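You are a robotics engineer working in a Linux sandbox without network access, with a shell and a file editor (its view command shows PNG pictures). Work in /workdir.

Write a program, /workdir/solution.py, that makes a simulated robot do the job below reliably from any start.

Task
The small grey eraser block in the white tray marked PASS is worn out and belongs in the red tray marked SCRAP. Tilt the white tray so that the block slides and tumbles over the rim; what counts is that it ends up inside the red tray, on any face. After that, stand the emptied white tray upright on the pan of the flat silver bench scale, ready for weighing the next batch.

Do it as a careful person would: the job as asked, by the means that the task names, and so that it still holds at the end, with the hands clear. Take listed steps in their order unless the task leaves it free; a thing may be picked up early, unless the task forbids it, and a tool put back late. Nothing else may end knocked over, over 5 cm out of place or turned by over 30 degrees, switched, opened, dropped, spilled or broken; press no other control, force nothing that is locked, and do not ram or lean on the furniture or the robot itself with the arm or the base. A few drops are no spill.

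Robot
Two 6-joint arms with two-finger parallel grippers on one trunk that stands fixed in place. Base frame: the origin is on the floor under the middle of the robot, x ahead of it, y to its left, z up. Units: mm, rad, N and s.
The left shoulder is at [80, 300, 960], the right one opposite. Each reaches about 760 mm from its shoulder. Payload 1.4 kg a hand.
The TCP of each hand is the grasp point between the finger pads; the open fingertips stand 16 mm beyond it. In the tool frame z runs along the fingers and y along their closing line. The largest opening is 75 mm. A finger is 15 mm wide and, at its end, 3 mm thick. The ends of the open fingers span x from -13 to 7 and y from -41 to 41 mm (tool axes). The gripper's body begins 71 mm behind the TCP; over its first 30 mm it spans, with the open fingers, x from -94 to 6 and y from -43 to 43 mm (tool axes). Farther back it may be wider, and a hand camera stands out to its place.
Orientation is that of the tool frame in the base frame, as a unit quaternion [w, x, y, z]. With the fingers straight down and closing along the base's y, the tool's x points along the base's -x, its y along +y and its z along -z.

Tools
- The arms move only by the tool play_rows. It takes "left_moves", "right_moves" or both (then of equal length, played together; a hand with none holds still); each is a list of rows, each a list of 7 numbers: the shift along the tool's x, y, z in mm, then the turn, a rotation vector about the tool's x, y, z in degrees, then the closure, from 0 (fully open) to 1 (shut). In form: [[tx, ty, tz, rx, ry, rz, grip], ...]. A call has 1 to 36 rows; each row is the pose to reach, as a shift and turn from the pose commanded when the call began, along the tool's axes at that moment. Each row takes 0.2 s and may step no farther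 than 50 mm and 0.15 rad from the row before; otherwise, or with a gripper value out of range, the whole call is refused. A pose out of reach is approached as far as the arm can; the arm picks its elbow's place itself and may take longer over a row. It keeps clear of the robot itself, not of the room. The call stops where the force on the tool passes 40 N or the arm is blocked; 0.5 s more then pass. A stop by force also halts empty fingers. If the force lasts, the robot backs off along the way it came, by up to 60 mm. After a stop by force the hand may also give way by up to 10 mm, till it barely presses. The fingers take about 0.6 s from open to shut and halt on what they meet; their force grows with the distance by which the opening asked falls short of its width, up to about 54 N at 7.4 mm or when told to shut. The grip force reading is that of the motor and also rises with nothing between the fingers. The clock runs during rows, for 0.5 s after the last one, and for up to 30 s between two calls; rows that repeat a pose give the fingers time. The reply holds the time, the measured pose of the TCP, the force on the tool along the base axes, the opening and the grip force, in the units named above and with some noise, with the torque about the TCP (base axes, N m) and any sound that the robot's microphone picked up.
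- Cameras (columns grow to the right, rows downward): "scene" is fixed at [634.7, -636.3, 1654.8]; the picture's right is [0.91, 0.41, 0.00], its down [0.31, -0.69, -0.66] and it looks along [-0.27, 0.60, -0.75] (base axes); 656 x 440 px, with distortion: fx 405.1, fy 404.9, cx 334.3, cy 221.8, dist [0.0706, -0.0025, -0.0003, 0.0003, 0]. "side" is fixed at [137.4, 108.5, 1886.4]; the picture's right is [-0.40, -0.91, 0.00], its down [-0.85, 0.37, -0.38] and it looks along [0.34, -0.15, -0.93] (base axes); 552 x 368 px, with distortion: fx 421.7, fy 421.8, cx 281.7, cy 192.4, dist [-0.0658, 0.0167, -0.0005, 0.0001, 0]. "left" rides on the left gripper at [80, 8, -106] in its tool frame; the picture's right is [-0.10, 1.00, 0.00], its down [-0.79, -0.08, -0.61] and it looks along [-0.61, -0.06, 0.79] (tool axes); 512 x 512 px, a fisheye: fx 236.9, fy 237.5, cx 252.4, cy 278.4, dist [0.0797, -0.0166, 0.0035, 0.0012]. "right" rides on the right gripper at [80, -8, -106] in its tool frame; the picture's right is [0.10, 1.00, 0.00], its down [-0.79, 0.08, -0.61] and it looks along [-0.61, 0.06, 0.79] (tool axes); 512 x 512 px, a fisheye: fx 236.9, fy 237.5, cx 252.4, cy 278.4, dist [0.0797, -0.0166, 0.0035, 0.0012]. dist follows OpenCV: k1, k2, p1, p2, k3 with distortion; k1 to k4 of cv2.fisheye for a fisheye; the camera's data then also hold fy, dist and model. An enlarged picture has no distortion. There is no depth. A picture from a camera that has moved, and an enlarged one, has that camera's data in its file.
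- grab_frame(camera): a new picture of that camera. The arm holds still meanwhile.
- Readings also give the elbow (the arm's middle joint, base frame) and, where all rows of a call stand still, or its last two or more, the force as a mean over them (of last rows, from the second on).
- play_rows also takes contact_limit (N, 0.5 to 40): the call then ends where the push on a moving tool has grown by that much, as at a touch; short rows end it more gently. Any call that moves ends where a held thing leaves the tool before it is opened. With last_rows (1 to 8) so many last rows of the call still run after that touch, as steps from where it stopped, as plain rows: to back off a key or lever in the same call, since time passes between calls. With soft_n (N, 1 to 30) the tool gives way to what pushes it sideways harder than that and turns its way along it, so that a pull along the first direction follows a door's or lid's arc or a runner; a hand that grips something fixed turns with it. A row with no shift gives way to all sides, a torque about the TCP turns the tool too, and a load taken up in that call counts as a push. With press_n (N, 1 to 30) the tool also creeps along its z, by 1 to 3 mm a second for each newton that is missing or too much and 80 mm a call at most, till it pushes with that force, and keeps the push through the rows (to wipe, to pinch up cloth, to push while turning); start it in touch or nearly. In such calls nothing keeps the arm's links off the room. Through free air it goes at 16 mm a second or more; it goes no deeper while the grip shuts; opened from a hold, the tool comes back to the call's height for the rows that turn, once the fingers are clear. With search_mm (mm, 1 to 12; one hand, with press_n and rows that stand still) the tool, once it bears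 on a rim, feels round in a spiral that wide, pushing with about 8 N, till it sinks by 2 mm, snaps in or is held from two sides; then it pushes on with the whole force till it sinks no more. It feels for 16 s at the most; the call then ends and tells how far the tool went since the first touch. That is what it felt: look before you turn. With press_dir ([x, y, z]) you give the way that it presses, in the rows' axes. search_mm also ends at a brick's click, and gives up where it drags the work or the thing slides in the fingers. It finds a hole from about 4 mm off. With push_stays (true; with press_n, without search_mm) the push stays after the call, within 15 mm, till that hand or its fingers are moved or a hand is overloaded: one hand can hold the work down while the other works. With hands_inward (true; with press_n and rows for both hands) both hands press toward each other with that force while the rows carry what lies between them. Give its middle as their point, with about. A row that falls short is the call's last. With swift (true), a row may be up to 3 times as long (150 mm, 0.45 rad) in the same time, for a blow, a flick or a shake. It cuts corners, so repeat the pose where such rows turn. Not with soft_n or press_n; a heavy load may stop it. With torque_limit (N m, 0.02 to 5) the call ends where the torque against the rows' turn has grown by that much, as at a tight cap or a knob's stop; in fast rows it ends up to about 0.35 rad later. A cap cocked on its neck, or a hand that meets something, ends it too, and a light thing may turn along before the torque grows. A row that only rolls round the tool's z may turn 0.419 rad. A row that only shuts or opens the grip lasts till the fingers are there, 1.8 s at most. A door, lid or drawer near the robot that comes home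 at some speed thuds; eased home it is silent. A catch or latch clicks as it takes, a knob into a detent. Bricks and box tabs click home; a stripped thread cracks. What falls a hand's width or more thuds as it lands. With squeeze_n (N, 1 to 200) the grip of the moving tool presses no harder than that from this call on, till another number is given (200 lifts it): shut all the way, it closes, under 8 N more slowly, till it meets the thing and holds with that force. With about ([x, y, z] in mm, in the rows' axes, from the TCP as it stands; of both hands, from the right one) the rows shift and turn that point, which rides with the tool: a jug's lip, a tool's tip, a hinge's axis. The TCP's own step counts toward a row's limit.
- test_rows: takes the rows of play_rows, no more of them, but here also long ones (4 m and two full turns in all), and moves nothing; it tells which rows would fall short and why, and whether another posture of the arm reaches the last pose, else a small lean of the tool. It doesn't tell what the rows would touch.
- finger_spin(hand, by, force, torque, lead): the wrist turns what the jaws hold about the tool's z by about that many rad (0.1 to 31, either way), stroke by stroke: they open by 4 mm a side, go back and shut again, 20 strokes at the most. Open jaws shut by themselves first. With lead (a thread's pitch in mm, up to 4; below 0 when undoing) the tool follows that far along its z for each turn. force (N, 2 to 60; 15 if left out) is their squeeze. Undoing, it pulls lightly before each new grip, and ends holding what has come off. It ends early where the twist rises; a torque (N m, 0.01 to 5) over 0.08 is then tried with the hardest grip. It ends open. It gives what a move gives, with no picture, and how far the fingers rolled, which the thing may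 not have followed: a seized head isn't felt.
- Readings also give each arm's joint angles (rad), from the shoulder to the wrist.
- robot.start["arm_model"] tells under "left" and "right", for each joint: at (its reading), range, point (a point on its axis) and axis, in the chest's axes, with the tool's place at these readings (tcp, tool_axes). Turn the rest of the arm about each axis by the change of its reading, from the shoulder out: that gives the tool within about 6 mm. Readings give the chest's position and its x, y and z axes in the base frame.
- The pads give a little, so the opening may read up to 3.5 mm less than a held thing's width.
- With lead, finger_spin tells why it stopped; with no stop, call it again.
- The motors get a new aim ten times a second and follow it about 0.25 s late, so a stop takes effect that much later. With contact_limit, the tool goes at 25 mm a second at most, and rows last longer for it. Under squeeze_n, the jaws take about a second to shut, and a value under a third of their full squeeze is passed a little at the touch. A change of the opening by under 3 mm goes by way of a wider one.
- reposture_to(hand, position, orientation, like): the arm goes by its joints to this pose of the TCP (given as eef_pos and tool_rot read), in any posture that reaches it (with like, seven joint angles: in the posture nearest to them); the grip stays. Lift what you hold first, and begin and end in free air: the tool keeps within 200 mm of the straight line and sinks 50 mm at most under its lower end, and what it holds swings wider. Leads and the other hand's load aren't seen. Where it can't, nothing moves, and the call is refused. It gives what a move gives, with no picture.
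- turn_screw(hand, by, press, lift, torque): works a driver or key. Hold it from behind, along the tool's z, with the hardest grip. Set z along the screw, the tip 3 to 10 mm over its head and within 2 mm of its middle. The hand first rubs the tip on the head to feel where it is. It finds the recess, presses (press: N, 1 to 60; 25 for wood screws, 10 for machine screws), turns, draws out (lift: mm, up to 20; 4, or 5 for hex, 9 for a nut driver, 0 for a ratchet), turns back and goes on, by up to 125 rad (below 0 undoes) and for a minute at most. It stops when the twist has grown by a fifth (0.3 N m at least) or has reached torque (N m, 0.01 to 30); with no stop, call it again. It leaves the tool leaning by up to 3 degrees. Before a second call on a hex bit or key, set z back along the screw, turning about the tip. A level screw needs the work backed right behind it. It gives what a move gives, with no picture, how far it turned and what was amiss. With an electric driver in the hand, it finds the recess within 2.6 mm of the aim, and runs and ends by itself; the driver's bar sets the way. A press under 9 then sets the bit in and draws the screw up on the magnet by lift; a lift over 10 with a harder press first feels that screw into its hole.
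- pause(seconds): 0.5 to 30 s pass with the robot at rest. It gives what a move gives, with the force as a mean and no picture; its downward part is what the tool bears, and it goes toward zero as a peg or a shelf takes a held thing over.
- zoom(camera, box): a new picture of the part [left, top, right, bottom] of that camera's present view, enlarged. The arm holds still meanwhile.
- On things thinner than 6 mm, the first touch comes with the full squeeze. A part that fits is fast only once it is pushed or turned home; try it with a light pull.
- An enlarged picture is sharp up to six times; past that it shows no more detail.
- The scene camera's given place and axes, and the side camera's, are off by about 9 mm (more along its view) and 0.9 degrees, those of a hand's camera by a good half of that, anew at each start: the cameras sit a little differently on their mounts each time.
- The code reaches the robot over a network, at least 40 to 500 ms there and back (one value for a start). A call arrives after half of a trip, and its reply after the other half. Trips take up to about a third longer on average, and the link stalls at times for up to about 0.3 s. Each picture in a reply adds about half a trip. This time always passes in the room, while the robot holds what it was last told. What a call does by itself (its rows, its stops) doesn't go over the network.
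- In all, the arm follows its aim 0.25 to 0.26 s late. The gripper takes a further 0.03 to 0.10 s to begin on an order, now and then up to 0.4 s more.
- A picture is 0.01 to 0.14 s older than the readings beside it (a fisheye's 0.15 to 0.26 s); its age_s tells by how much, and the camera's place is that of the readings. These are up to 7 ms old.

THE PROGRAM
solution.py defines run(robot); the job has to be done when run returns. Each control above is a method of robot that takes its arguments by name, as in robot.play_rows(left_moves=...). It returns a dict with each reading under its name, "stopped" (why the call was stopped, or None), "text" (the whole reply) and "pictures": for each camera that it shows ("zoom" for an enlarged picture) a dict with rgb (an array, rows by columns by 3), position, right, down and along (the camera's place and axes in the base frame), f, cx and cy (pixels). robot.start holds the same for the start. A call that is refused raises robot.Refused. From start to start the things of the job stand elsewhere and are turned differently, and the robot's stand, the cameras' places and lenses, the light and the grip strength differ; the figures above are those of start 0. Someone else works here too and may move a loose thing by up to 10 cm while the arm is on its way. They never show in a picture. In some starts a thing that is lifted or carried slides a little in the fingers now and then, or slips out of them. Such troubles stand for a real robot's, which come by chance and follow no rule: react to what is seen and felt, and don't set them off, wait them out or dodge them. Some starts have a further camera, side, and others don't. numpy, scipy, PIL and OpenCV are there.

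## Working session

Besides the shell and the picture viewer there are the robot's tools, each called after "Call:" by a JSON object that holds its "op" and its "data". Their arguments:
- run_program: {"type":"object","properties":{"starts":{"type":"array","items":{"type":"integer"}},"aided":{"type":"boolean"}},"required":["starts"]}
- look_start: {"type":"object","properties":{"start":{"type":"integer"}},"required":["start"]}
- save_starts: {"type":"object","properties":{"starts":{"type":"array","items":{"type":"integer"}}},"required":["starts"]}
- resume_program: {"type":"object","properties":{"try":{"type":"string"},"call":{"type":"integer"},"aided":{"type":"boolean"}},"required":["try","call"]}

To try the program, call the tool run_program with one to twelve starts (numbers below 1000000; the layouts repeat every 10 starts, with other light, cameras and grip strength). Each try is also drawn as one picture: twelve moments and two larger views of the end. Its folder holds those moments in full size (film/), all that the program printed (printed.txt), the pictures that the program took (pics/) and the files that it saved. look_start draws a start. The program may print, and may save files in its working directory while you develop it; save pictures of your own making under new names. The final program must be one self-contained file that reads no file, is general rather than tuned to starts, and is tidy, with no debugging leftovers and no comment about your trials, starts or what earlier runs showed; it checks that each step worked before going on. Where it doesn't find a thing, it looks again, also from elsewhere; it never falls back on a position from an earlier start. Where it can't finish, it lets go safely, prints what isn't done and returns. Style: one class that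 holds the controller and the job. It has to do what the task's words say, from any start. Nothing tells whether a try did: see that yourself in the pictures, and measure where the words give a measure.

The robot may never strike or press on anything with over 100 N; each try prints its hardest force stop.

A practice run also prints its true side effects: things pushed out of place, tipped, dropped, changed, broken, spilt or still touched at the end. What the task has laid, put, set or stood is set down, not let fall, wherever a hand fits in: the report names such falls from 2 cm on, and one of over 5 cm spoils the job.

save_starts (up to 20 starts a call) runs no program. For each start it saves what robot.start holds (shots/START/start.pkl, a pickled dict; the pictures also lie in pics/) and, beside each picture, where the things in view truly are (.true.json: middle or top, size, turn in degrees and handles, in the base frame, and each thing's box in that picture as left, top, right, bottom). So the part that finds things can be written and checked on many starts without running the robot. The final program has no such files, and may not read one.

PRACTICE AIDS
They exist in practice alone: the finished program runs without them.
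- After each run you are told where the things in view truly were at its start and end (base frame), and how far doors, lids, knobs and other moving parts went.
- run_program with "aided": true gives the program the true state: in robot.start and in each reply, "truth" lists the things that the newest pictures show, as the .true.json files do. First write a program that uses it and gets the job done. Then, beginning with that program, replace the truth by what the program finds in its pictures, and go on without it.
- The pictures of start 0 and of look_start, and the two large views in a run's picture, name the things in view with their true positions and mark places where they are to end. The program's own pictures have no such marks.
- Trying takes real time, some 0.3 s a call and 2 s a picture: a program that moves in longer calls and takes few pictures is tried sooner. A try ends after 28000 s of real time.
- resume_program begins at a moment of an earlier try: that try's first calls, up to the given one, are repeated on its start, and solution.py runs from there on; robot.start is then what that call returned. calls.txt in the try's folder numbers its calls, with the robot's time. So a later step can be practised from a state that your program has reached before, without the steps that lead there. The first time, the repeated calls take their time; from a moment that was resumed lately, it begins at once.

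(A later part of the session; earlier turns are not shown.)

```bash
cd /workdir && ls -la . dev runs shots | head -120 && cat dev/base.py dev/kin.py
```

```text
.:
total 44
drwxr-xr-x  7 agent agent  4096 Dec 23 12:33 .
drwxr-xr-x 22 root  root   4096 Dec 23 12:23 ..
drwxr-xr-x  2 agent agent  4096 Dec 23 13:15 dev
drwxr-xr-x  2 agent agent  4096 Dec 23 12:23 pics
drwxr-xr-x  9 agent agent  4096 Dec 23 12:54 runs
drwxr-xr-x 38 agent agent  4096 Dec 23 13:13 shots
-rw-r--r--  1 agent agent 15910 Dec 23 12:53 solution.py
drwxr-xr-x  3 agent agent  4096 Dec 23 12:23 start0

dev:
total 52
drwxr-xr-x 2 agent agent 4096 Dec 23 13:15 .
drwxr-xr-x 7 agent agent 4096 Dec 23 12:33 ..
-rw-r--r-- 1 agent agent  430 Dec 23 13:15 all.py
-rw-r--r-- 1 agent agent 3219 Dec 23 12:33 base.py
-rw-r--r-- 1 agent agent  777 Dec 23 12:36 ctl2.py
-rw-r--r-- 1 agent agent 7412 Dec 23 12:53 ctl3.py
-rw-r--r-- 1 agent agent 2805 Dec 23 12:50 kin.py
-rw-r--r-- 1 agent agent  696 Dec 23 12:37 mont.py
-rw-r--r-- 1 agent agent 1088 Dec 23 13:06 pics.py
-rw-r--r-- 1 agent agent 2474 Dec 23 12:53 plan1.py
-rw-r--r-- 1 agent agent 7329 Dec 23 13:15 vis.py

runs:
total 36
drwxr-xr-x 9 agent agent 4096 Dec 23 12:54 .
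drwxr-xr-x 7 agent agent 4096 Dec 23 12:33 ..
drwxr-xr-x 4 agent agent 4096 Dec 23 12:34 002_start3
drwxr-xr-x 4 agent agent 4096 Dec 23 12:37 003_start7
drwxr-xr-x 4 agent agent 4096 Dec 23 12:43 004_start7
drwxr-xr-x 4 agent agent 4096 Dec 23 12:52 005_start7
drwxr-xr-x 4 agent agent 4096 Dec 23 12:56 006_start0
drwxr-xr-x 4 agent agent 4096 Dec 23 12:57 006_start16
drwxr-xr-x 4 agent agent 4096 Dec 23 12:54 006_start4

shots:
total 152
drwxr-xr-x 38 agent agent 4096 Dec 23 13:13 .
drwxr-xr-x  7 agent agent 4096 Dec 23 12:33 ..
drwxr-xr-x  3 agent agent 4096 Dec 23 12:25 0
drwxr-xr-x  3 agent agent 4096 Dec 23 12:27 10
drwxr-xr-x  3 agent agent 4096 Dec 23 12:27 12
drwxr-xr-x  3 agent agent 4096 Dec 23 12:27 13
drwxr-xr-x  3 agent agent 4096 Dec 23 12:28 14
drwxr-xr-x  3 agent agent 4096 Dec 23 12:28 15
drwxr-xr-x  3 agent agent 4096 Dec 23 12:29 16
drwxr-xr-x  3 agent agent 4096 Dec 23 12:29 17
drwxr-xr-x  3 agent agent 4096 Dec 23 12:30 18
drwxr-xr-x  3 agent agent 4096 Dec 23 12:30 19
drwxr-xr-x  3 agent agent 4096 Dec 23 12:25 2
drwxr-xr-x  3 agent agent 4096 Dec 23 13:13 20
drwxr-xr-x  3 agent agent 4096 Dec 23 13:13 22
drwxr-xr-x  3 agent agent 4096 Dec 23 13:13 23
drwxr-xr-x  3 agent agent 4096 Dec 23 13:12 24
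drwxr-xr-x  3 agent agent 4096 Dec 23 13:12 25
drwxr-xr-x  3 agent agent 4096 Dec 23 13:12 26
drwxr-xr-x  3 agent agent 4096 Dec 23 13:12 27
drwxr-xr-x  3 agent agent 4096 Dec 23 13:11 28
drwxr-xr-x  3 agent agent 4096 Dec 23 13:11 29
drwxr-xr-x  3 agent agent 4096 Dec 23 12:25 3
drwxr-xr-x  3 agent agent 4096 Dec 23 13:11 30
drwxr-xr-x  3 agent agent 4096 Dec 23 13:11 32
drwxr-xr-x  3 agent agent 4096 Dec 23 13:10 33
drwxr-xr-x  3 agent agent 4096 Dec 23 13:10 34
drwxr-xr-x  3 agent agent 4096 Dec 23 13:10 35
drwxr-xr-x  3 agent agent 4096 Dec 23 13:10 36
drwxr-xr-x  3 agent agent 4096 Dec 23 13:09 37
drwxr-xr-x  3 agent agent 4096 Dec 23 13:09 38
drwxr-xr-x  3 agent agent 4096 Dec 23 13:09 39
drwxr-xr-x  3 agent agent 4096 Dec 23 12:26 4
drwxr-xr-x  3 agent agent 4096 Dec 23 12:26 5
drwxr-xr-x  3 agent agent 4096 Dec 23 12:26 6
drwxr-xr-x  3 agent agent 4096 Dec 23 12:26 7
drwxr-xr-x  3 agent agent 4096 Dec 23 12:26 8
drwxr-xr-x  3 agent agent 4096 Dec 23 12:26 9
import numpy as np, cv2, pickle
from scipy.spatial.transform import Rotation as Rot

def quat_to_R(q):
    return Rot.from_quat([q[1], q[2], q[3], q[0]]).as_matrix()
def rotv(v):
    return Rot.from_rotvec(v).as_matrix()
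def logR(R):
    return Rot.from_matrix(R).as_rotvec()
def T_of(R, p):
    T = np.eye(4); T[:3, :3] = R; T[:3, 3] = p; return T
def Rz(a): return rotv([0, 0, a])
def Ry(a): return rotv([0, a, 0])
def Rx(a): return rotv([a, 0, 0])
DOWN = np.diag([-1., 1, -1])
rad = np.radians

class Ctl:
    def __init__(s, robot):
        s.r = robot; s.last = robot.start; s.grip = {'left': 0., 'right': 0.}; s.log = []
    def pose(s, h):
        return T_of(quat_to_R(s.last[h + '_tool_rot']), s.last[h + '_eef_pos'])
    def note(s, tag, rep):
        s.log.append((tag, rep))
    def path(s, h, Ts, grip=None, mm=30, ang=0.1, hold=0, **kw):
        if grip is not None: s.grip[h] = grip
        cur = s.pose(h); P = []
        for T in Ts:
            d = T[:3, 3] - cur[:3, 3]; w = logR(T[:3, :3] @ cur[:3, :3].T)
            n = int(max(1, np.ceil(np.linalg.norm(d) / mm), np.ceil(np.linalg.norm(w) / ang)))
            for i in range(1, n + 1):
                P.append(T_of(rotv(w * i / n) @ cur[:3, :3], cur[:3, 3] + d * i / n))
            cur = T
        P += [P[-1]] * hold
        ref = s.pose(h)
        while P:
            ch, P = P[:36], P[36:]
            rows = []
            for T in ch:
                D = np.linalg.inv(ref) @ T
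                rows.append([*map(float, D[:3, 3]), *map(float, np.degrees(logR(D[:3, :3]))), float(s.grip[h])])
            s.last = s.r.play_rows(**{h + '_moves': rows}, **kw)
            s.note('move', s.last)
            ref = ch[-1]
            if s.last['stopped']:
                print('STOPPED', s.last['stopped']); break
        E = np.linalg.inv(Ts[-1]) @ s.pose(h)
        print(h, 't', s.last['time'], 'at', s.last[h + '_eef_pos'], 'err', np.round(s.pose(h)[:3, 3] - Ts[-1][:3, 3], 1), np.round(np.degrees(logR(E[:3, :3])), 1), 'F', s.last[h + '_wrist_force'], 'gap', s.last[h + '_finger_gap'], s.last[h + '_finger_force'], 'q', s.last[h + '_joint angles'])
        return s.last
    def grab(s, cam, tag=''):
        rep = s.r.grab_frame(camera=cam); s.note('grab ' + cam + ' ' + tag, rep); return rep
    def zoom(s, cam, box, tag=''):
        rep = s.r.zoom(camera=cam, box=[int(b) for b in box]); s.note('zoom ' + cam + ' ' + tag, rep); return rep
    def save(s):
        pickle.dump([('start', s.r.start)] + s.log, open('log.pkl', 'wb'))

def project(c, P):
    P = np.atleast_2d(P) - c['position']
    x, y, z = P @ c['right'], P @ c['down'], P @ c['along']
    d = c.get('dist')
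    if c.get('model') == 'fisheye':
        r = np.hypot(x, y) + 1e-9; th = np.arctan2(r, z); t2 = th * th
        k = th * (1 + t2 * (d[0] + t2 * (d[1] + t2 * (d[2] + t2 * d[3])))) / r
        u, v = x * k, y * k
    else:
        u, v = x / z, y / z
        if d is not None:
            r2 = u * u + v * v; k = 1 + r2 * (d[0] + r2 * (d[1] + r2 * d[4]))
            u, v = u * k + 2 * d[2] * u * v + d[3] * (r2 + 2 * u * u), v * k + d[2] * (r2 + 2 * v * v) + 2 * d[3] * u * v
    return np.stack([c['f'] * u + c['cx'], c.get('fy', c['f']) * v + c['cy']], 1)
class Arm:
    """Closed-form kinematics. Angles: azimuth, shoulder, elbow, wrist pitch, wrist swing, roll."""
    def __init__(self, model, chest):
        used = [i for i, a in enumerate(model['axis']) if np.any(a)]
        pt = np.array(model['point'])[used] + chest
        ax = np.array(model['axis'])[used]
        R = np.array(model['tool_axes']).T
        R = Rot.from_matrix(R).as_matrix()
        tcp = np.array(model['tcp']) + chest
        self.used = used
        self.base = np.array([pt[0, 0], pt[0, 1], pt[1, 2]])
        self.neck = np.linalg.norm(pt[1, :2] - pt[0, :2])
        self.upper = np.linalg.norm(pt[2] - pt[1])
        self.fore = np.linalg.norm(pt[3] - pt[2])
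        centre = pt[5] + ax[5] * ((pt[4] - pt[5]) @ ax[5])
        self.link = np.linalg.norm(centre - pt[3])
        self.hand = R.T @ (tcp - centre)
        q = self.ik(T_of(R, tcp))
        side = Rz(q[0])[:, 1]
        swing = (Rz(q[0]) @ Ry(q[1] + q[2] + q[3]))[:, 2]
        self.sign = np.sign(np.sum(ax * np.array([[0, 0, 1], side, side, side, swing, R[:, 2]]), 1))
        self.zero = q - self.sign * np.array(model['at'])[used]
        lim = self.zero[:, None] + self.sign[:, None] * np.array(model['range'])[used]
        self.low, self.high = lim.min(1), lim.max(1); self.low[2] = 0.2

    def ik(self, T):
        R = T[..., :3, :3]
        w = T[..., :3, 3] - R @ self.hand - self.base
        az = np.arctan2(w[..., 1], w[..., 0])
        c, s = np.cos(az)[..., None], np.sin(az)[..., None]
        rx, ry, rz = c * R[..., 0, :] + s * R[..., 1, :], c * R[..., 1, :] - s * R[..., 0, :], R[..., 2, :]
        pitch = np.arctan2(-rz[..., 2], rx[..., 2])
        swing = np.arcsin(np.clip(ry[..., 2], -1, 1))
        roll = np.arctan2(ry[..., 0], ry[..., 1])
        r = np.hypot(w[..., 0], w[..., 1]) - self.neck - self.link * np.cos(pitch)
        h = w[..., 2] + self.link * np.sin(pitch)
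        with np.errstate(invalid='ignore'):
            elbow = np.arccos((r * r + h * h - self.upper ** 2 - self.fore ** 2) / (2 * self.upper * self.fore))
        shoulder = -np.arctan2(h, r) - np.arctan2(self.fore * np.sin(elbow), self.upper + self.fore * np.cos(elbow))
        return np.stack([az, shoulder, elbow, pitch - shoulder - elbow, swing, roll], -1)

    def chain(self, q):
        A = Rz(q[0]); pts = [self.base + A[:, 0] * self.neck]
        for L, a in zip((self.upper, self.fore, self.link), np.cumsum(q[1:4])):
            pts.append(pts[-1] + L * (A @ Ry(a))[:, 0])
        R = A @ Ry(q[1] + q[2] + q[3]) @ Rz(q[4]) @ Rx(q[5]) @ Ry(np.pi / 2)
        return np.array(pts), T_of(R, pts[-1] + R @ self.hand)

    def fk(self, q):
        return self.chain(q)[1]

    def margin(self, q):
        m = np.minimum(q - self.low, self.high - q).min(-1)
        return np.where(np.isnan(m), -1.0, m)
```

```bash
cd /workdir && cat dev/plan1.py dev/ctl3.py
```

```text
def Ts_of(R, p):
    R = np.asarray(R); p = np.asarray(p, float)
    T = np.zeros(np.broadcast_shapes(R.shape[:-2], p.shape[:-1]) + (4, 4))
    T[..., :3, :3] = R; T[..., :3, 3] = p; T[..., 3, 3] = 1
    return T
def up(T, dz):
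    T = np.array(T); T[..., 2, 3] += dz; return T
inv = np.linalg.inv
CORNERS = np.array([[x, y, z] for x in (-75, 75) for y in (-57.5, 57.5) for z in (0, 35)])
def grasp_pose(k, s, d, a, z=26):
    hy = (57.5, 75)[k % 2]
    zz = np.array([np.sin(a), 0, -np.cos(a)]); x = -np.array([np.cos(a), 0, np.sin(a)])
    return T_of(Rz(k * np.pi / 2), [0, 0, 0]) @ T_of(np.stack([x, np.cross(zz, x), zz], 1), [d, s * (hy - 1.5), z])

def tilted(psi, lam, th, xy, low, yb=0., throw=0.):
    psi, lam = np.broadcast_arrays(psi, lam)
    R = Rot.from_euler('ZXY', np.stack([psi, lam, np.full(psi.shape, th)], -1)).as_matrix()
    p = np.zeros(psi.shape + (3,))
    p[..., :2] = xy - (R @ [75, yb, 35])[..., :2] - throw * np.stack([np.cos(psi), np.sin(psi)], -1)
    p[..., 2] = low - (R[..., 2, :] @ CORNERS.T).min(-1)
    return Ts_of(R, p)

def plan_tilt(arm, W, g, red, zt):
    """dynamic programme over yaw and lateral tilt"""
    psi0 = np.arctan2(W[1, 0], W[0, 0])
    ps, ls = [x.ravel() for x in np.meshgrid(psi0 + rad(np.arange(-40, 61, 4)), rad(np.arange(-28, 29, 4)))]
    e0 = (W @ [75, 0, 35, 1])[:2]; e1 = (W @ [20, 0, 35, 1])[:2]
    ths = np.array([0, 10, 20, 30, 40, 55, 70, 85, 98, 106, 114, 122])
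    fs = [0, 0, 0, 0, 0, 0, 0.1, 0.55, 1, 1, 1, 1]
    lows = [30, 30, 30, 30, 32, 50, 72, 75, 72, 66, 64, 64]
    prevq = arm.ik(up(W, 30) @ g)[None]; cost = np.zeros(1); back = []; allT = []
    for th, f, low in zip(ths, fs, lows):
        low = zt + low
        T = tilted(ps, ls, rad(th), (e0 + min(1, th / 30) * (e1 - e0)) * (1 - f) + f * red, low, throw=45 * f)
        q = arm.ik(T @ g); m = np.degrees(arm.margin(q))
        ok = m > 2
        if not ok.any(): return None
        T, q, m = T[ok], q[ok], m[ok]
        own = np.maximum(0, 10 - m) ** 2 + np.degrees(ls[ok]) ** 2 * (0.3 if th <= 40 or th > 100 else 0.1)
        tot = cost[None] + 0.03 * (np.degrees(q[:, None] - prevq[None]) ** 2).sum(-1)
        back.append(tot.argmin(1)); cost = tot.min(1) + own; prevq = q; allT.append((T, ps[ok], ls[ok], m, q))
    i = cost.argmin(); best = cost[i]; out = []
    for (T, p, l, m, q), b, th in zip(allT[::-1], back[::-1], ths[::-1]):
        out.append((th, T[i], p[i], l[i], m[i], q[i])); i = b[i]
    return best, out[::-1]
class C3:
    def __init__(s, robot):
        s.r = robot; s.last = robot.start; s.grip = {'left': 0., 'right': 0.}; s.log = []
        s.arm = {h: Arm(robot.start['arm_model'][h], np.array(robot.start['chest position'])) for h in ('left', 'right')}
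        s.cmd = {h: s.pose(h) for h in s.arm}
        s.truth = robot.start['truth']
    def pose(s, h):
        return T_of(quat_to_R(s.last[h + '_tool_rot']), s.last[h + '_eef_pos'])
    def note(s, tag, rep, **kw):
        s.log.append((tag, rep, dict(cmd={h: s.cmd[h].copy() for h in s.cmd}, read={h: s.pose(h) for h in s.cmd}, gap={h: s.last[h + '_finger_gap'] for h in s.cmd}, **kw)))
    def go(s, h, Ts, grip=None, mm=30, ang=0.1, hold=0, tag='', **kw):
        if grip is not None: s.grip[h] = grip
        a = s.arm[h]; P = []; cur = s.cmd[h]
        for T in Ts:
            q0, q1 = a.ik(cur), a.ik(T)
            if a.margin(q1) < 0: print('UNREACHABLE', tag, np.degrees(q1).round()); raise RuntimeError
            n = 1
            while True:
                seg = [cur] + [a.fk(q0 + (q1 - q0) * i / n) for i in range(1, n + 1)]
                over = max(max(np.linalg.norm(A[:3, 3] - B[:3, 3]) / mm, np.linalg.norm(logR(A[:3, :3].T @ B[:3, :3])) / ang) for A, B in zip(seg, seg[1:]))
                if over <= 1: break
                n = max(n + 1, int(n * over))
            P += seg[1:]; cur = T
        P += [P[-1]] * hold
        while P:
            ch, P = P[:36], P[36:]
            rows = []
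            for T in ch:
                D = inv(s.cmd[h]) @ T
                rows.append([*map(float, D[:3, 3]), *map(float, np.degrees(logR(D[:3, :3]))), float(s.grip[h])])
            s.last = s.r.play_rows(**{h + '_moves': rows}, **kw)
            s.cmd[h] = ch[-1]
            s.note('move ' + tag, s.last, hand=h)
            extra = [l for l in s.last['text'].split('\n') if not l.startswith(('time', 'left_', 'right_', 'chest', 'left joints allow', 'right joints allow'))]
            if extra: print('   EXTRA', extra)
            if s.last['stopped']:
                print('STOPPED', s.last['stopped']); s.cmd[h] = s.pose(h); break
        print(tag, h, 't', s.last['time'], 'at', s.last[h + '_eef_pos'], 'lag', np.round(s.pose(h)[:3, 3] - s.cmd[h][:3, 3], 1), np.degrees(a.ik(s.pose(h)) - a.ik(s.cmd[h])).round(1), 'F', s.last[h + '_wrist_force'], 'gap', s.last[h + '_finger_gap'], s.last[h + '_finger_force'])
        return s.last
    def settle(s, h, T, **kw):
        s.go(h, [T @ inv(s.pose(h)) @ s.cmd[h]], **kw)
    def grab(s, cam, tag=''):
        rep = s.r.grab_frame(camera=cam); s.note('grab ' + tag, rep, cam=cam); s.truth = rep['truth']; return rep
    def zoom(s, cam, pts, tag=''):
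        c = s.r.start['pictures'].get(cam)
        if c is None: return
        uv = project(c, pts); H, Wd = c['rgb'].shape[:2]
        box = [*np.maximum(uv.min(0) - 15, 0), *np.minimum(uv.max(0) + 15, [Wd - 1, H - 1])]
        if box[2] - box[0] < 20 or box[3] - box[1] < 20: return
        rep = s.r.zoom(camera=cam, box=[int(b) for b in box]); s.note('zoom ' + tag, rep, cam=cam); s.truth = rep['truth']; return rep
    def save(s):
        pickle.dump([('start', s.r.start, {})] + s.log, open('log.pkl', 'wb'))
    def tr(s):
        print('      ', [(t['name'][:5], t['centre'], t['yaw'], t['tilt']) for t in s.truth if t['name'] in ('deck eraser block', 'parts tray')])

def pts_of(T):
    return CORNERS @ T[:3, :3].T + T[:3, 3]
def tray_pose(t):
    return T_of(Rz(rad(t['yaw'])), [*t['centre'][:2], t['foot_top_z'][0]])

def best_transfer(c, W, W2):
    best = None
    for h, arm in c.arm.items():
        for k in range(4):
            for s in (1, -1):
                for a in (0, 10, 20, 30, 35, 40):
                    g = grasp_pose(k, s, -20, rad(a))
                    m = np.degrees(arm.margin(arm.ik(np.array([up(X, z) @ g for X in (W, W2) for z in (0, 45)] + [up(W, 70) @ g])))).min()
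                    v = min(m, 20) - 0.15 * a
                    if best is None or v > best[0]: best = (v, h, g, k, s, a, m)
    print('transfer', best[1], best[3:])
    return best[1:3]

def run(robot):
    c = C3(robot)
    try: job(c)
    finally: c.save()

def job(c):
    def things():
        c.grab('scene', 'survey')
        tr = sorted([t for t in c.truth if t['name'] == 'parts tray'], key=lambda t: t['centre'][1])
        pan = [t for t in c.truth if t['name'] == 'bench scale pan'][0]
        W = tray_pose(tr[1])
        if W[1, 0] < 0: W = W @ T_of(Rz(np.pi), [0, 0, 0])
        c.tr()
        return W, tray_pose(tr[0]), T_of(Rz(rad(pan['yaw'] + 180)), pan['top'])
    ready = {h: T_of(Ry(rad(-30)) @ DOWN, [340, y, 1080]) for h, y in (('left', 330), ('right', -330))}
    for h in ('left', 'right'):
        T = c.cmd[h].copy(); T[2, 3] = max(T[2, 3], 990)
        c.go(h, [T, ready[h]], tag='ready')
    W, R, S = things()
    def pick(h, W, g):
        c.go(h, [up(W, 70) @ g], grip=0.5, tag='look'); c.grab(h, 'look')
        W2 = things()[0]
        if np.linalg.norm(W2[:3, 3] - W[:3, 3]) > 5: print('WHITE MOVED'); W = W2
        c.go(h, [up(W, 35) @ g], tag='pre'); c.settle(h, up(W, 35) @ g, tag='pre'); c.grab(h, 'pre')
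        c.settle(h, up(W, 4) @ g, mm=10, tag='down'); c.grab(h, 'down')
        c.go(h, [c.cmd[h]], grip=1., hold=2, tag='shut'); c.grab(h, 'shut')
        c.go(h, [up(c.cmd[h], 25)], mm=10, tag='lift'); c.grab(h, 'lift'); c.tr()
    def place(h, W, g):
        c.go(h, [up(W, 35) @ g], tag='over'); c.grab(h, 'over'); c.tr()
        if W[2, 3] > 910:
            for cam in ('side', 'scene'): c.zoom(cam, np.vstack([pts_of(up(W, 35)), W[:3, 3] + [[-130, -85, 0], [-130, 85, 0], [92, 85, 0], [92, -85, 0]]]), 'over')
        c.settle(h, up(W, 4) @ g, mm=8, tag='set'); c.grab(h, 'set'); c.tr()
        c.go(h, [c.cmd[h]], grip=0.65, hold=2, tag='open')
        c.go(h, [up(c.cmd[h], 60)], mm=15, tag='away'); c.grab(h, 'away'); c.tr()
        c.go(h, [ready[h]], tag='ready')
    g = grasp_pose(0, 1, -42, rad(40)); arm = c.arm['right']
    if arm.margin(arm.ik(up(W, 70) @ g)) < 0.1:
        W2 = T_of(Rz(rad(70)), W[:3, 3] + [-10, -90, 0])
        h, g2 = best_transfer(c, W, W2)
        pick(h, W, g2); place(h, W2, g2)
        W, R, S = things()
    pick('right', W, g)
    R = things()[1]
    cost, keys = plan_tilt(arm, W, g, R[:2, 3], 900)
    K = [k[1] for k in keys]
    print([(int(th),round(np.degrees(p)),round(np.degrees(l)),int(m)) for th,T,p,l,m,q in keys])
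    def watch(tag, T):
        c.grab('right', tag); c.grab('left', tag)
        for cam in ('side', 'scene'): c.zoom(cam, np.vstack([pts_of(T), pts_of(R)]), tag)
        c.tr()
    v = R[:3, 3] - [380, 200, 900]
    c.go('left', [T_of(Rz(np.arctan2(v[1], v[0])) @ Ry(rad(-45)) @ DOWN, [420, 150, 1100])], tag='watch')
    c.go('right', [T @ g for T in K[:5]], mm=20, ang=0.07, tag='tilt'); c.grab('right', 'tilt40'); c.tr()
    c.go('right', [T @ g for T in K[5:9]], mm=20, ang=0.07, tag='tilt'); watch('tilt98', K[8])
    c.go('right', [T @ g for T in K[9:]], ang=0.035, hold=2, tag='pour'); watch('poured', K[-1])
    c.go('left', [ready['left']], tag='ready')
    c.go('right', [T @ g for T in K[::-1]], mm=25, tag='back')
    place('right', W, g)
    W, R, S = things()
    h, g2 = best_transfer(c, W, S)
    pick(h, W, g2)
    c.go(h, [up(W, 50) @ g2], tag='raise')
    place(h, S, g2)
    things()
    for cam in ('side', 'scene'): c.zoom(cam, pts_of(R), 'end'); c.zoom(cam, pts_of(S), 'end')
```

```bash
cd /workdir && cat dev/vis.py dev/pics.py dev/all.py dev/mont.py; nproc; free -g
```

```text
from collections import namedtuple
from scipy.ndimage import gaussian_filter1d, maximum_filter1d
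Shape = namedtuple('Shape', 'half height corner wall taper feature reverse')
WHITE = Shape((75.0, 57.5), 35.0, 11.0, 3.0, 2.0, 'light', 0.3)
RED = Shape((75.0, 57.5), 35.0, 11.0, 0.0, 2.0, 'red', 0.0)
SCALE = Shape((110.0, 85.0), 18.0, 20.0, 0.0, 4.0, 'light', 1.0)
BLOCK = Shape((32.5, 22.5), 34.0, 6.0, 0.0, 0.0, 'light', 1.0)
Z = np.array([0.0, 0.0, 1.0])

def apply(T, P):
    return np.asarray(P) @ T[:3, :3].T + T[:3, 3]
def unit(v):
    return v / (np.linalg.norm(v, axis=-1, keepdims=True) + 1e-9)

def proj(c, P):
    return project(c, P.reshape(-1, 3)).reshape(*P.shape[:-1], 2)

def prepare(pic):
    r, g, b = cv2.split(cv2.GaussianBlur(pic['rgb'].astype(np.float32), (0, 0), 0.7))
    return dict(pic, light=np.log(g + 0.25 * r + 0.5 * b + 15), red=(r - 2 * g + b) / 200)

def sample(view, feature, P):
    uv = proj(view, P).astype(np.float32)
    ahead = (P - view['position']) @ view['along']
    bad = ahead < (0.44 if view.get('model') == 'fisheye' else 0.3) * np.linalg.norm(P - view['position'], axis=-1)
    uv[bad] = -10
    flat = uv.reshape(-1, uv.shape[-2], 2)
    out = cv2.remap(view[feature], flat[..., 0], flat[..., 1], cv2.INTER_LINEAR, borderValue=np.nan)
    return out.reshape(P.shape[:-1])

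def perimeter(shape, step=5.0):
    hx, hy = np.array(shape.half) - shape.corner
    pts, normals = [], []
    for k in range(4):
        a, b = (hx, hy) if k % 2 == 0 else (hy, hx)
        turn = Rz(k * np.pi / 2)
        n = int(2 * b / step)
        for y in (np.arange(n) + 0.5) / n * 2 * b - b:
            pts.append(turn @ [a + shape.corner, y, 0]); normals.append(turn[:, 0])
        n = max(4, int(1.6 * shape.corner / step))
        for t in (np.arange(n) + 0.5) / n * np.pi / 2:
            normals.append(turn @ [np.cos(t), np.sin(t), 0]); pts.append(turn @ [a, b, 0] + shape.corner * normals[-1])
    return np.array(pts), np.array(normals)

def outline(shape, T, eye):
    """points, tangents and across-edge directions (towards the lighter side)"""
    p, n = perimeter(shape)
    t = np.cross(Z, n)
    e = apply(inv(T), eye)
    top, foot = p + shape.height * Z, p - shape.taper * n + 1.0 * Z
    rise = unit(top - foot)
    side = np.sum(np.cross(t, rise) * (e - top), 1) > 0
    above, below = e[2] > shape.height, e[2] < 0
    ups = np.tile(Z, (len(p), 1))
    parts = [(top, t, -n if above else -ups, side != above), (foot, t, -n if below else ups, side != below)]
    if above and shape.wall:
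        parts.append((top - shape.wall * n, t, n, np.ones(len(p), bool)))
    if above and shape.reverse == 1:
        parts.append((top, t, -n, side))
    flip = side != np.roll(side, 1)
    mid_n = unit(n + np.roll(n, 1, 0))
    for f in np.arange(4, shape.height - 2, 4) / shape.height:
        q = foot + f * (top - foot)
        parts.append(((q + np.roll(q, 1, 0)) / 2, rise, -mid_n, flip))
    P, t, bright = (np.vstack([part[i][part[3]] for part in parts]) for i in range(3))
    across = unit(np.cross(P - e, t))
    across *= np.sign(np.sum(across * bright, 1) + 1e-9)[:, None]
    R = T[:3, :3]
    return apply(T, P), t @ R.T, across @ R.T

def hidden(view, P):
    S = view.get('blockers')
    if S is None: return np.zeros(len(P), bool)
    ray = P - view['position']; far = np.linalg.norm(ray, axis=1); ray /= far[:, None]
    c = S[:, :3] - view['position']
    along = ray @ c.T
    miss2 = np.sum(c * c, 1) - along ** 2
    return np.any((miss2 < S[:, 3] ** 2) & (along > 0) & (along < far[:, None] + 0.3 * S[:, 3]), 1)

def edge_table(view, shape, T, reach, K=48):
    P, t, m = outline(shape, T, view['position'])
    keep = ~hidden(view, P) & np.isfinite(sample(view, shape.feature, P[None])[0])
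    P, t, m = P[keep], t[keep], m[keep]
    if len(P) == 0: return P, m, np.zeros((0, 2 * K + 1))
    step = reach / K
    pixel = np.median(np.linalg.norm(P - view['position'], axis=1)) / view['f']
    span = max(1, round(max(0.6, pixel) / step))
    s = np.arange(-K - span, K + span + 1) * step
    Q = P[:, None, None] + np.array([-1.7, 0, 1.7])[:, None, None] * t[:, None, None] + s[:, None] * m[:, None, None]
    F = sample(view, shape.feature, Q).mean(1)
    g = np.nan_to_num(F[:, 2 * span:] - F[:, :-2 * span])
    out = 0
    for sign, w in ((1, 1.0), (-1, shape.reverse)):
        v = np.maximum(sign * g, 0)
        out = out + w * (v >= maximum_filter1d(v, 2 * span + 1, axis=1)) * v * v / (v * v + 0.01)
    return P, m, out

def displaced(T, frame, d):
    return frame @ T_of(rotv(d[3:]), d[:3]) @ inv(frame) @ T

def fit(views, shape, T0, frame, sigma, reach=30.0, tries=120):
    sigma = np.array(sigma, float) * [1, 1, 1, *rad([1, 1, 1])] + 1e-6
    rng = np.random.default_rng(0)
    d = np.zeros(6); K = 48
    for reach, blurs, count in ((reach, (0.16 * reach, 0.09 * reach, 0.05 * reach, 1.0), tries), (9.0, (2.0, 1.3, 0.8), 20), (5.0, (0.8, 0.6), 1)):
        T = displaced(T0, frame, d)
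        P, m, E = (np.concatenate(x) for x in zip(*(edge_table(v, shape, T, reach) for v in views)))
        if len(P) < 12: return T0, 0.0, 0
        origin = frame[:3, 3] + frame[:3, :3] @ d[:3]
        J = np.hstack([m @ frame[:3, :3], np.cross(P - origin, m) @ frame[:3, :3]]) * sigma
        x = rng.standard_normal((count, 6))
        x *= np.minimum(1, 0.45 * reach / (np.sqrt(np.mean((x @ J.T) ** 2, 1)) + 1e-9))[:, None]
        x[0] = 0
        offsets = np.arange(-K, K + 1) * reach / K
        rows = np.arange(len(P))
        for blur in blurs:
            kernel = np.exp(-0.5 * ((offsets[:, None] - offsets) / blur) ** 2)
            mass = E @ kernel
            pull = (E * offsets) @ kernel / (mass + 1e-9)
            trust = mass / (mass + 0.3)
            for _ in range(4):
                at = x @ J.T
                i = np.clip(np.rint(at * K / reach).astype(int) + K, 0, 2 * K)
                w = trust[rows, i] * (np.abs(at) < reach) / (6 * blur ** 2)
                A = np.einsum('sn,ni,nj->sij', w, J, J, optimize=True) + np.eye(6)
                x = np.linalg.solve(A, ((w * pull[rows, i]) @ J - d / sigma)[..., None])[..., 0]
        at = x @ J.T
        i = np.clip(np.rint(at * K / reach).astype(int) + K, 0, 2 * K)
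        support = np.minimum(mass, 1)[rows, i]
        best = np.argmax(support.sum(1) - 0.75 * np.sum((x + d / sigma) ** 2, 1))
        d = d + x[best] * sigma
    return displaced(T0, frame, d), support[best].mean(), len(P)

def hand_spheres(T, gap):
    S = [(-44, 0, -166, 48), (-44, 0, -122, 36), (80, 0, -112, 22)]
    for s in (-1, 1):
        h = gap / 2
        S += [(x, s * (h + y), z, r) for x, y, z, r in ((-1, 2, 10, 7), (-6, 5, -4, 11), (-12, 9, -22, 17), (-14, 12, -46, 22), (-50, 8, -46, 24), (-80, 8, -54, 14))]
        S += [(x, s * 25, -75, 27) for x in (-20, -68)]
    S = np.array(S, float)
    S[:, :3] = apply(T, S[:, :3])
    return S

def draw(view, shape, T, im=None, col=(0, 255, 255), k=2):
    if im is None: im = cv2.resize(view['rgb'], None, fx=k, fy=k, interpolation=cv2.INTER_CUBIC)
    P, t, m = outline(shape, T, view['position'])
    hid = hidden(view, P)
    for (u, v), h in zip(proj(view, P), hid):
        if abs(u) < 5000 and abs(v) < 5000: cv2.circle(im, (int(round((u + .5) * k - .5)), int(round((v + .5) * k - .5))), 1, (0, 0, 255) if h else col, -1)
    return im
import pickle, sys, numpy as np, cv2
def load(run):
    L = pickle.load(open(f'/workdir/runs/{run}/log.pkl', 'rb')); out = []
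    for e in L:
        tag, rep = e[0], e[1]; extra = e[2] if len(e) > 2 else {}
        for cam, p in rep['pictures'].items():
            out.append(dict(tag=tag, cam=extra.get('cam', cam), zoom=cam == 'zoom', pic=p, truth=rep.get('truth'), **{k: v for k, v in extra.items() if k != 'cam'}))
    return out
def sheet(ims, out, cols=4, w=400, labels=None):
    ims = [cv2.resize(im, None, fx=min(w / im.shape[1], w / im.shape[0]), fy=min(w / im.shape[1], w / im.shape[0]), interpolation=cv2.INTER_AREA) for im in ims]
    h = max(i.shape[0] for i in ims); rows = (len(ims) + cols - 1) // cols
    S = np.zeros((h * rows, w * min(cols, len(ims)), 3), np.uint8)
    for i, im in enumerate(ims):
        if im.ndim == 2: im = np.dstack([im] * 3)
        y, x = h * (i // cols), w * (i % cols); S[y:y + im.shape[0], x:x + im.shape[1]] = im
        if labels: cv2.putText(S, labels[i], (x + 3, y + 13), 0, 0.45, (0, 255, 255), 1)
    cv2.imwrite(out, S[..., ::-1])
import sys; sys.path.insert(0,'/workdir/dev')
for f in ('base','kin','plan1','vis'): exec(open(f'/workdir/dev/{f}.py').read())
from pics import *
import time, json
np.set_printoptions(precision=1, suppress=True, linewidth=170)
def true_trays(truth):
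    tr=[t for t in truth if t['name']=='parts tray']
    return [(T_of(Rz(rad(t['yaw'])),[*t['centre'][:2],t['foot_top_z'][0]]),t) for t in sorted(tr,key=lambda t:t['centre'][1])]
import sys, glob
from PIL import Image, ImageDraw
def mont(fs, out, cols=3, size=None):
    ims=[Image.open(f).convert('RGB') for f in fs]
    if size: ims=[im.resize((size,int(im.height*size/im.width))) for im in ims]
    w=max(i.width for i in ims); h=max(i.height for i in ims)
    rows=(len(ims)+cols-1)//cols
    W=Image.new('RGB',(w*min(cols,len(ims)),h*rows))
    for i,(f,im) in enumerate(zip(fs,ims)):
        W.paste(im,(w*(i%cols),h*(i//cols))); ImageDraw.Draw(W).text((w*(i%cols)+3,h*(i//cols)+3),f.split('/')[-1],fill=(0,255,255))
    W.save(out)
if __name__=='__main__':
    out=sys.argv[1]; cols=int(sys.argv[2]); size=int(sys.argv[3]) or None
    mont(sys.argv[4:],out,cols,size)
2
               total        used        free      shared  buff/cache   available
Mem:               3           0           3           0           0           3
Swap:              0           0           0
```

```bash
cd /workdir && python3 dev/mont.py /tmp/a.png 3 0 shots/{0,2,3,4,5,6,7,8,9}/pics/*_scene.png; python3 dev/mont.py /tmp/b.png 3 0 shots/{0,2,3,4,5,6,7,8,9}/pics/*_side.png; ls shots/0/pics; cat shots/0/pics/000_scene.true.json | head -c 3500
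```

```text
000_left.json
000_left.png
000_left.true.json
000_right.json
000_right.png
000_right.true.json
000_scene.json
000_scene.png
000_scene.true.json
000_side.json
000_side.png
000_side.true.json
{"time_s": 0.0, "things": [{"name": "deck eraser block", "centre": [500.0, 50.0, 921.0], "size": [65.0, 45.0, 34.0], "yaw": -90.0, "tilt": 0, "foot_top_z": [904.0, 938.0], "box": [385, 189, 411, 219]}, {"name": "parts tray", "centre": [542.0, -292.0, 917.0], "size": [150.0, 115.0, 35.0], "yaw": -110.0, "tilt": 0, "foot_top_z": [900.0, 935.0], "box": [318, 285, 410, 380]}, {"name": "parts tray", "centre": [500.0, 50.0, 917.0], "size": [150.0, 115.0, 35.0], "yaw": -90.0, "tilt": 0, "foot_top_z": [900.0, 935.0], "box": [366, 175, 429, 237]}, {"name": "bench scale pan", "top": [508.0, 280.0, 918.0], "size": [146.0, 140.0], "yaw": -90.0}, {"name": "bench scale tare button", "centre": [404.0, 225.0, 919.0], "handles": [[404.0, 225.0, 921.0]], "moves": "slides", "axis": [0.0, 0.0, -1.0], "now": -0.0, "shut_open": [0.0, 2.0], "box": [382, 150, 388, 155]}, {"name": "bench scale", "centre": [490.0, 280.0, 909.0], "size": [170.0, 220.0, 18.0], "yaw": -90.0, "tilt": 0, "foot_top_z": [900.0, 918.0], "box": [375, 124, 465, 179]}, {"name": "suction cup", "centre": [660.0, -110.0, 920.0], "size": [40.0, 40.0, 40.0], "yaw": 10.0, "tilt": 0, "foot_top_z": [900.0, 940.0], "box": [435, 270, 454, 290]}, {"name": "torn suction cup", "centre": [700.0, -180.0, 920.0], "size": [30.0, 30.0, 40.0], "yaw": 10.0, "tilt": 0, "foot_top_z": [900.0, 940.0], "box": [448, 305, 464, 323]}, {"name": "dust roller", "centre": [710.0, 449.0, 912.0], "size": [134.0, 173.0, 24.0], "yaw": -90.0, "tilt": 0, "foot_top_z": [900.0, 924.0], "box": [480, 123, 542, 157]}, {"name": "test coupon", "centre": [710.0, 150.0,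 901.0], "size": [100.0, 60.0, 2.0], "yaw": -82.0, "tilt": 0, "foot_top_z": [900.0, 902.0], "box": [477, 191, 503, 225]}]}
```

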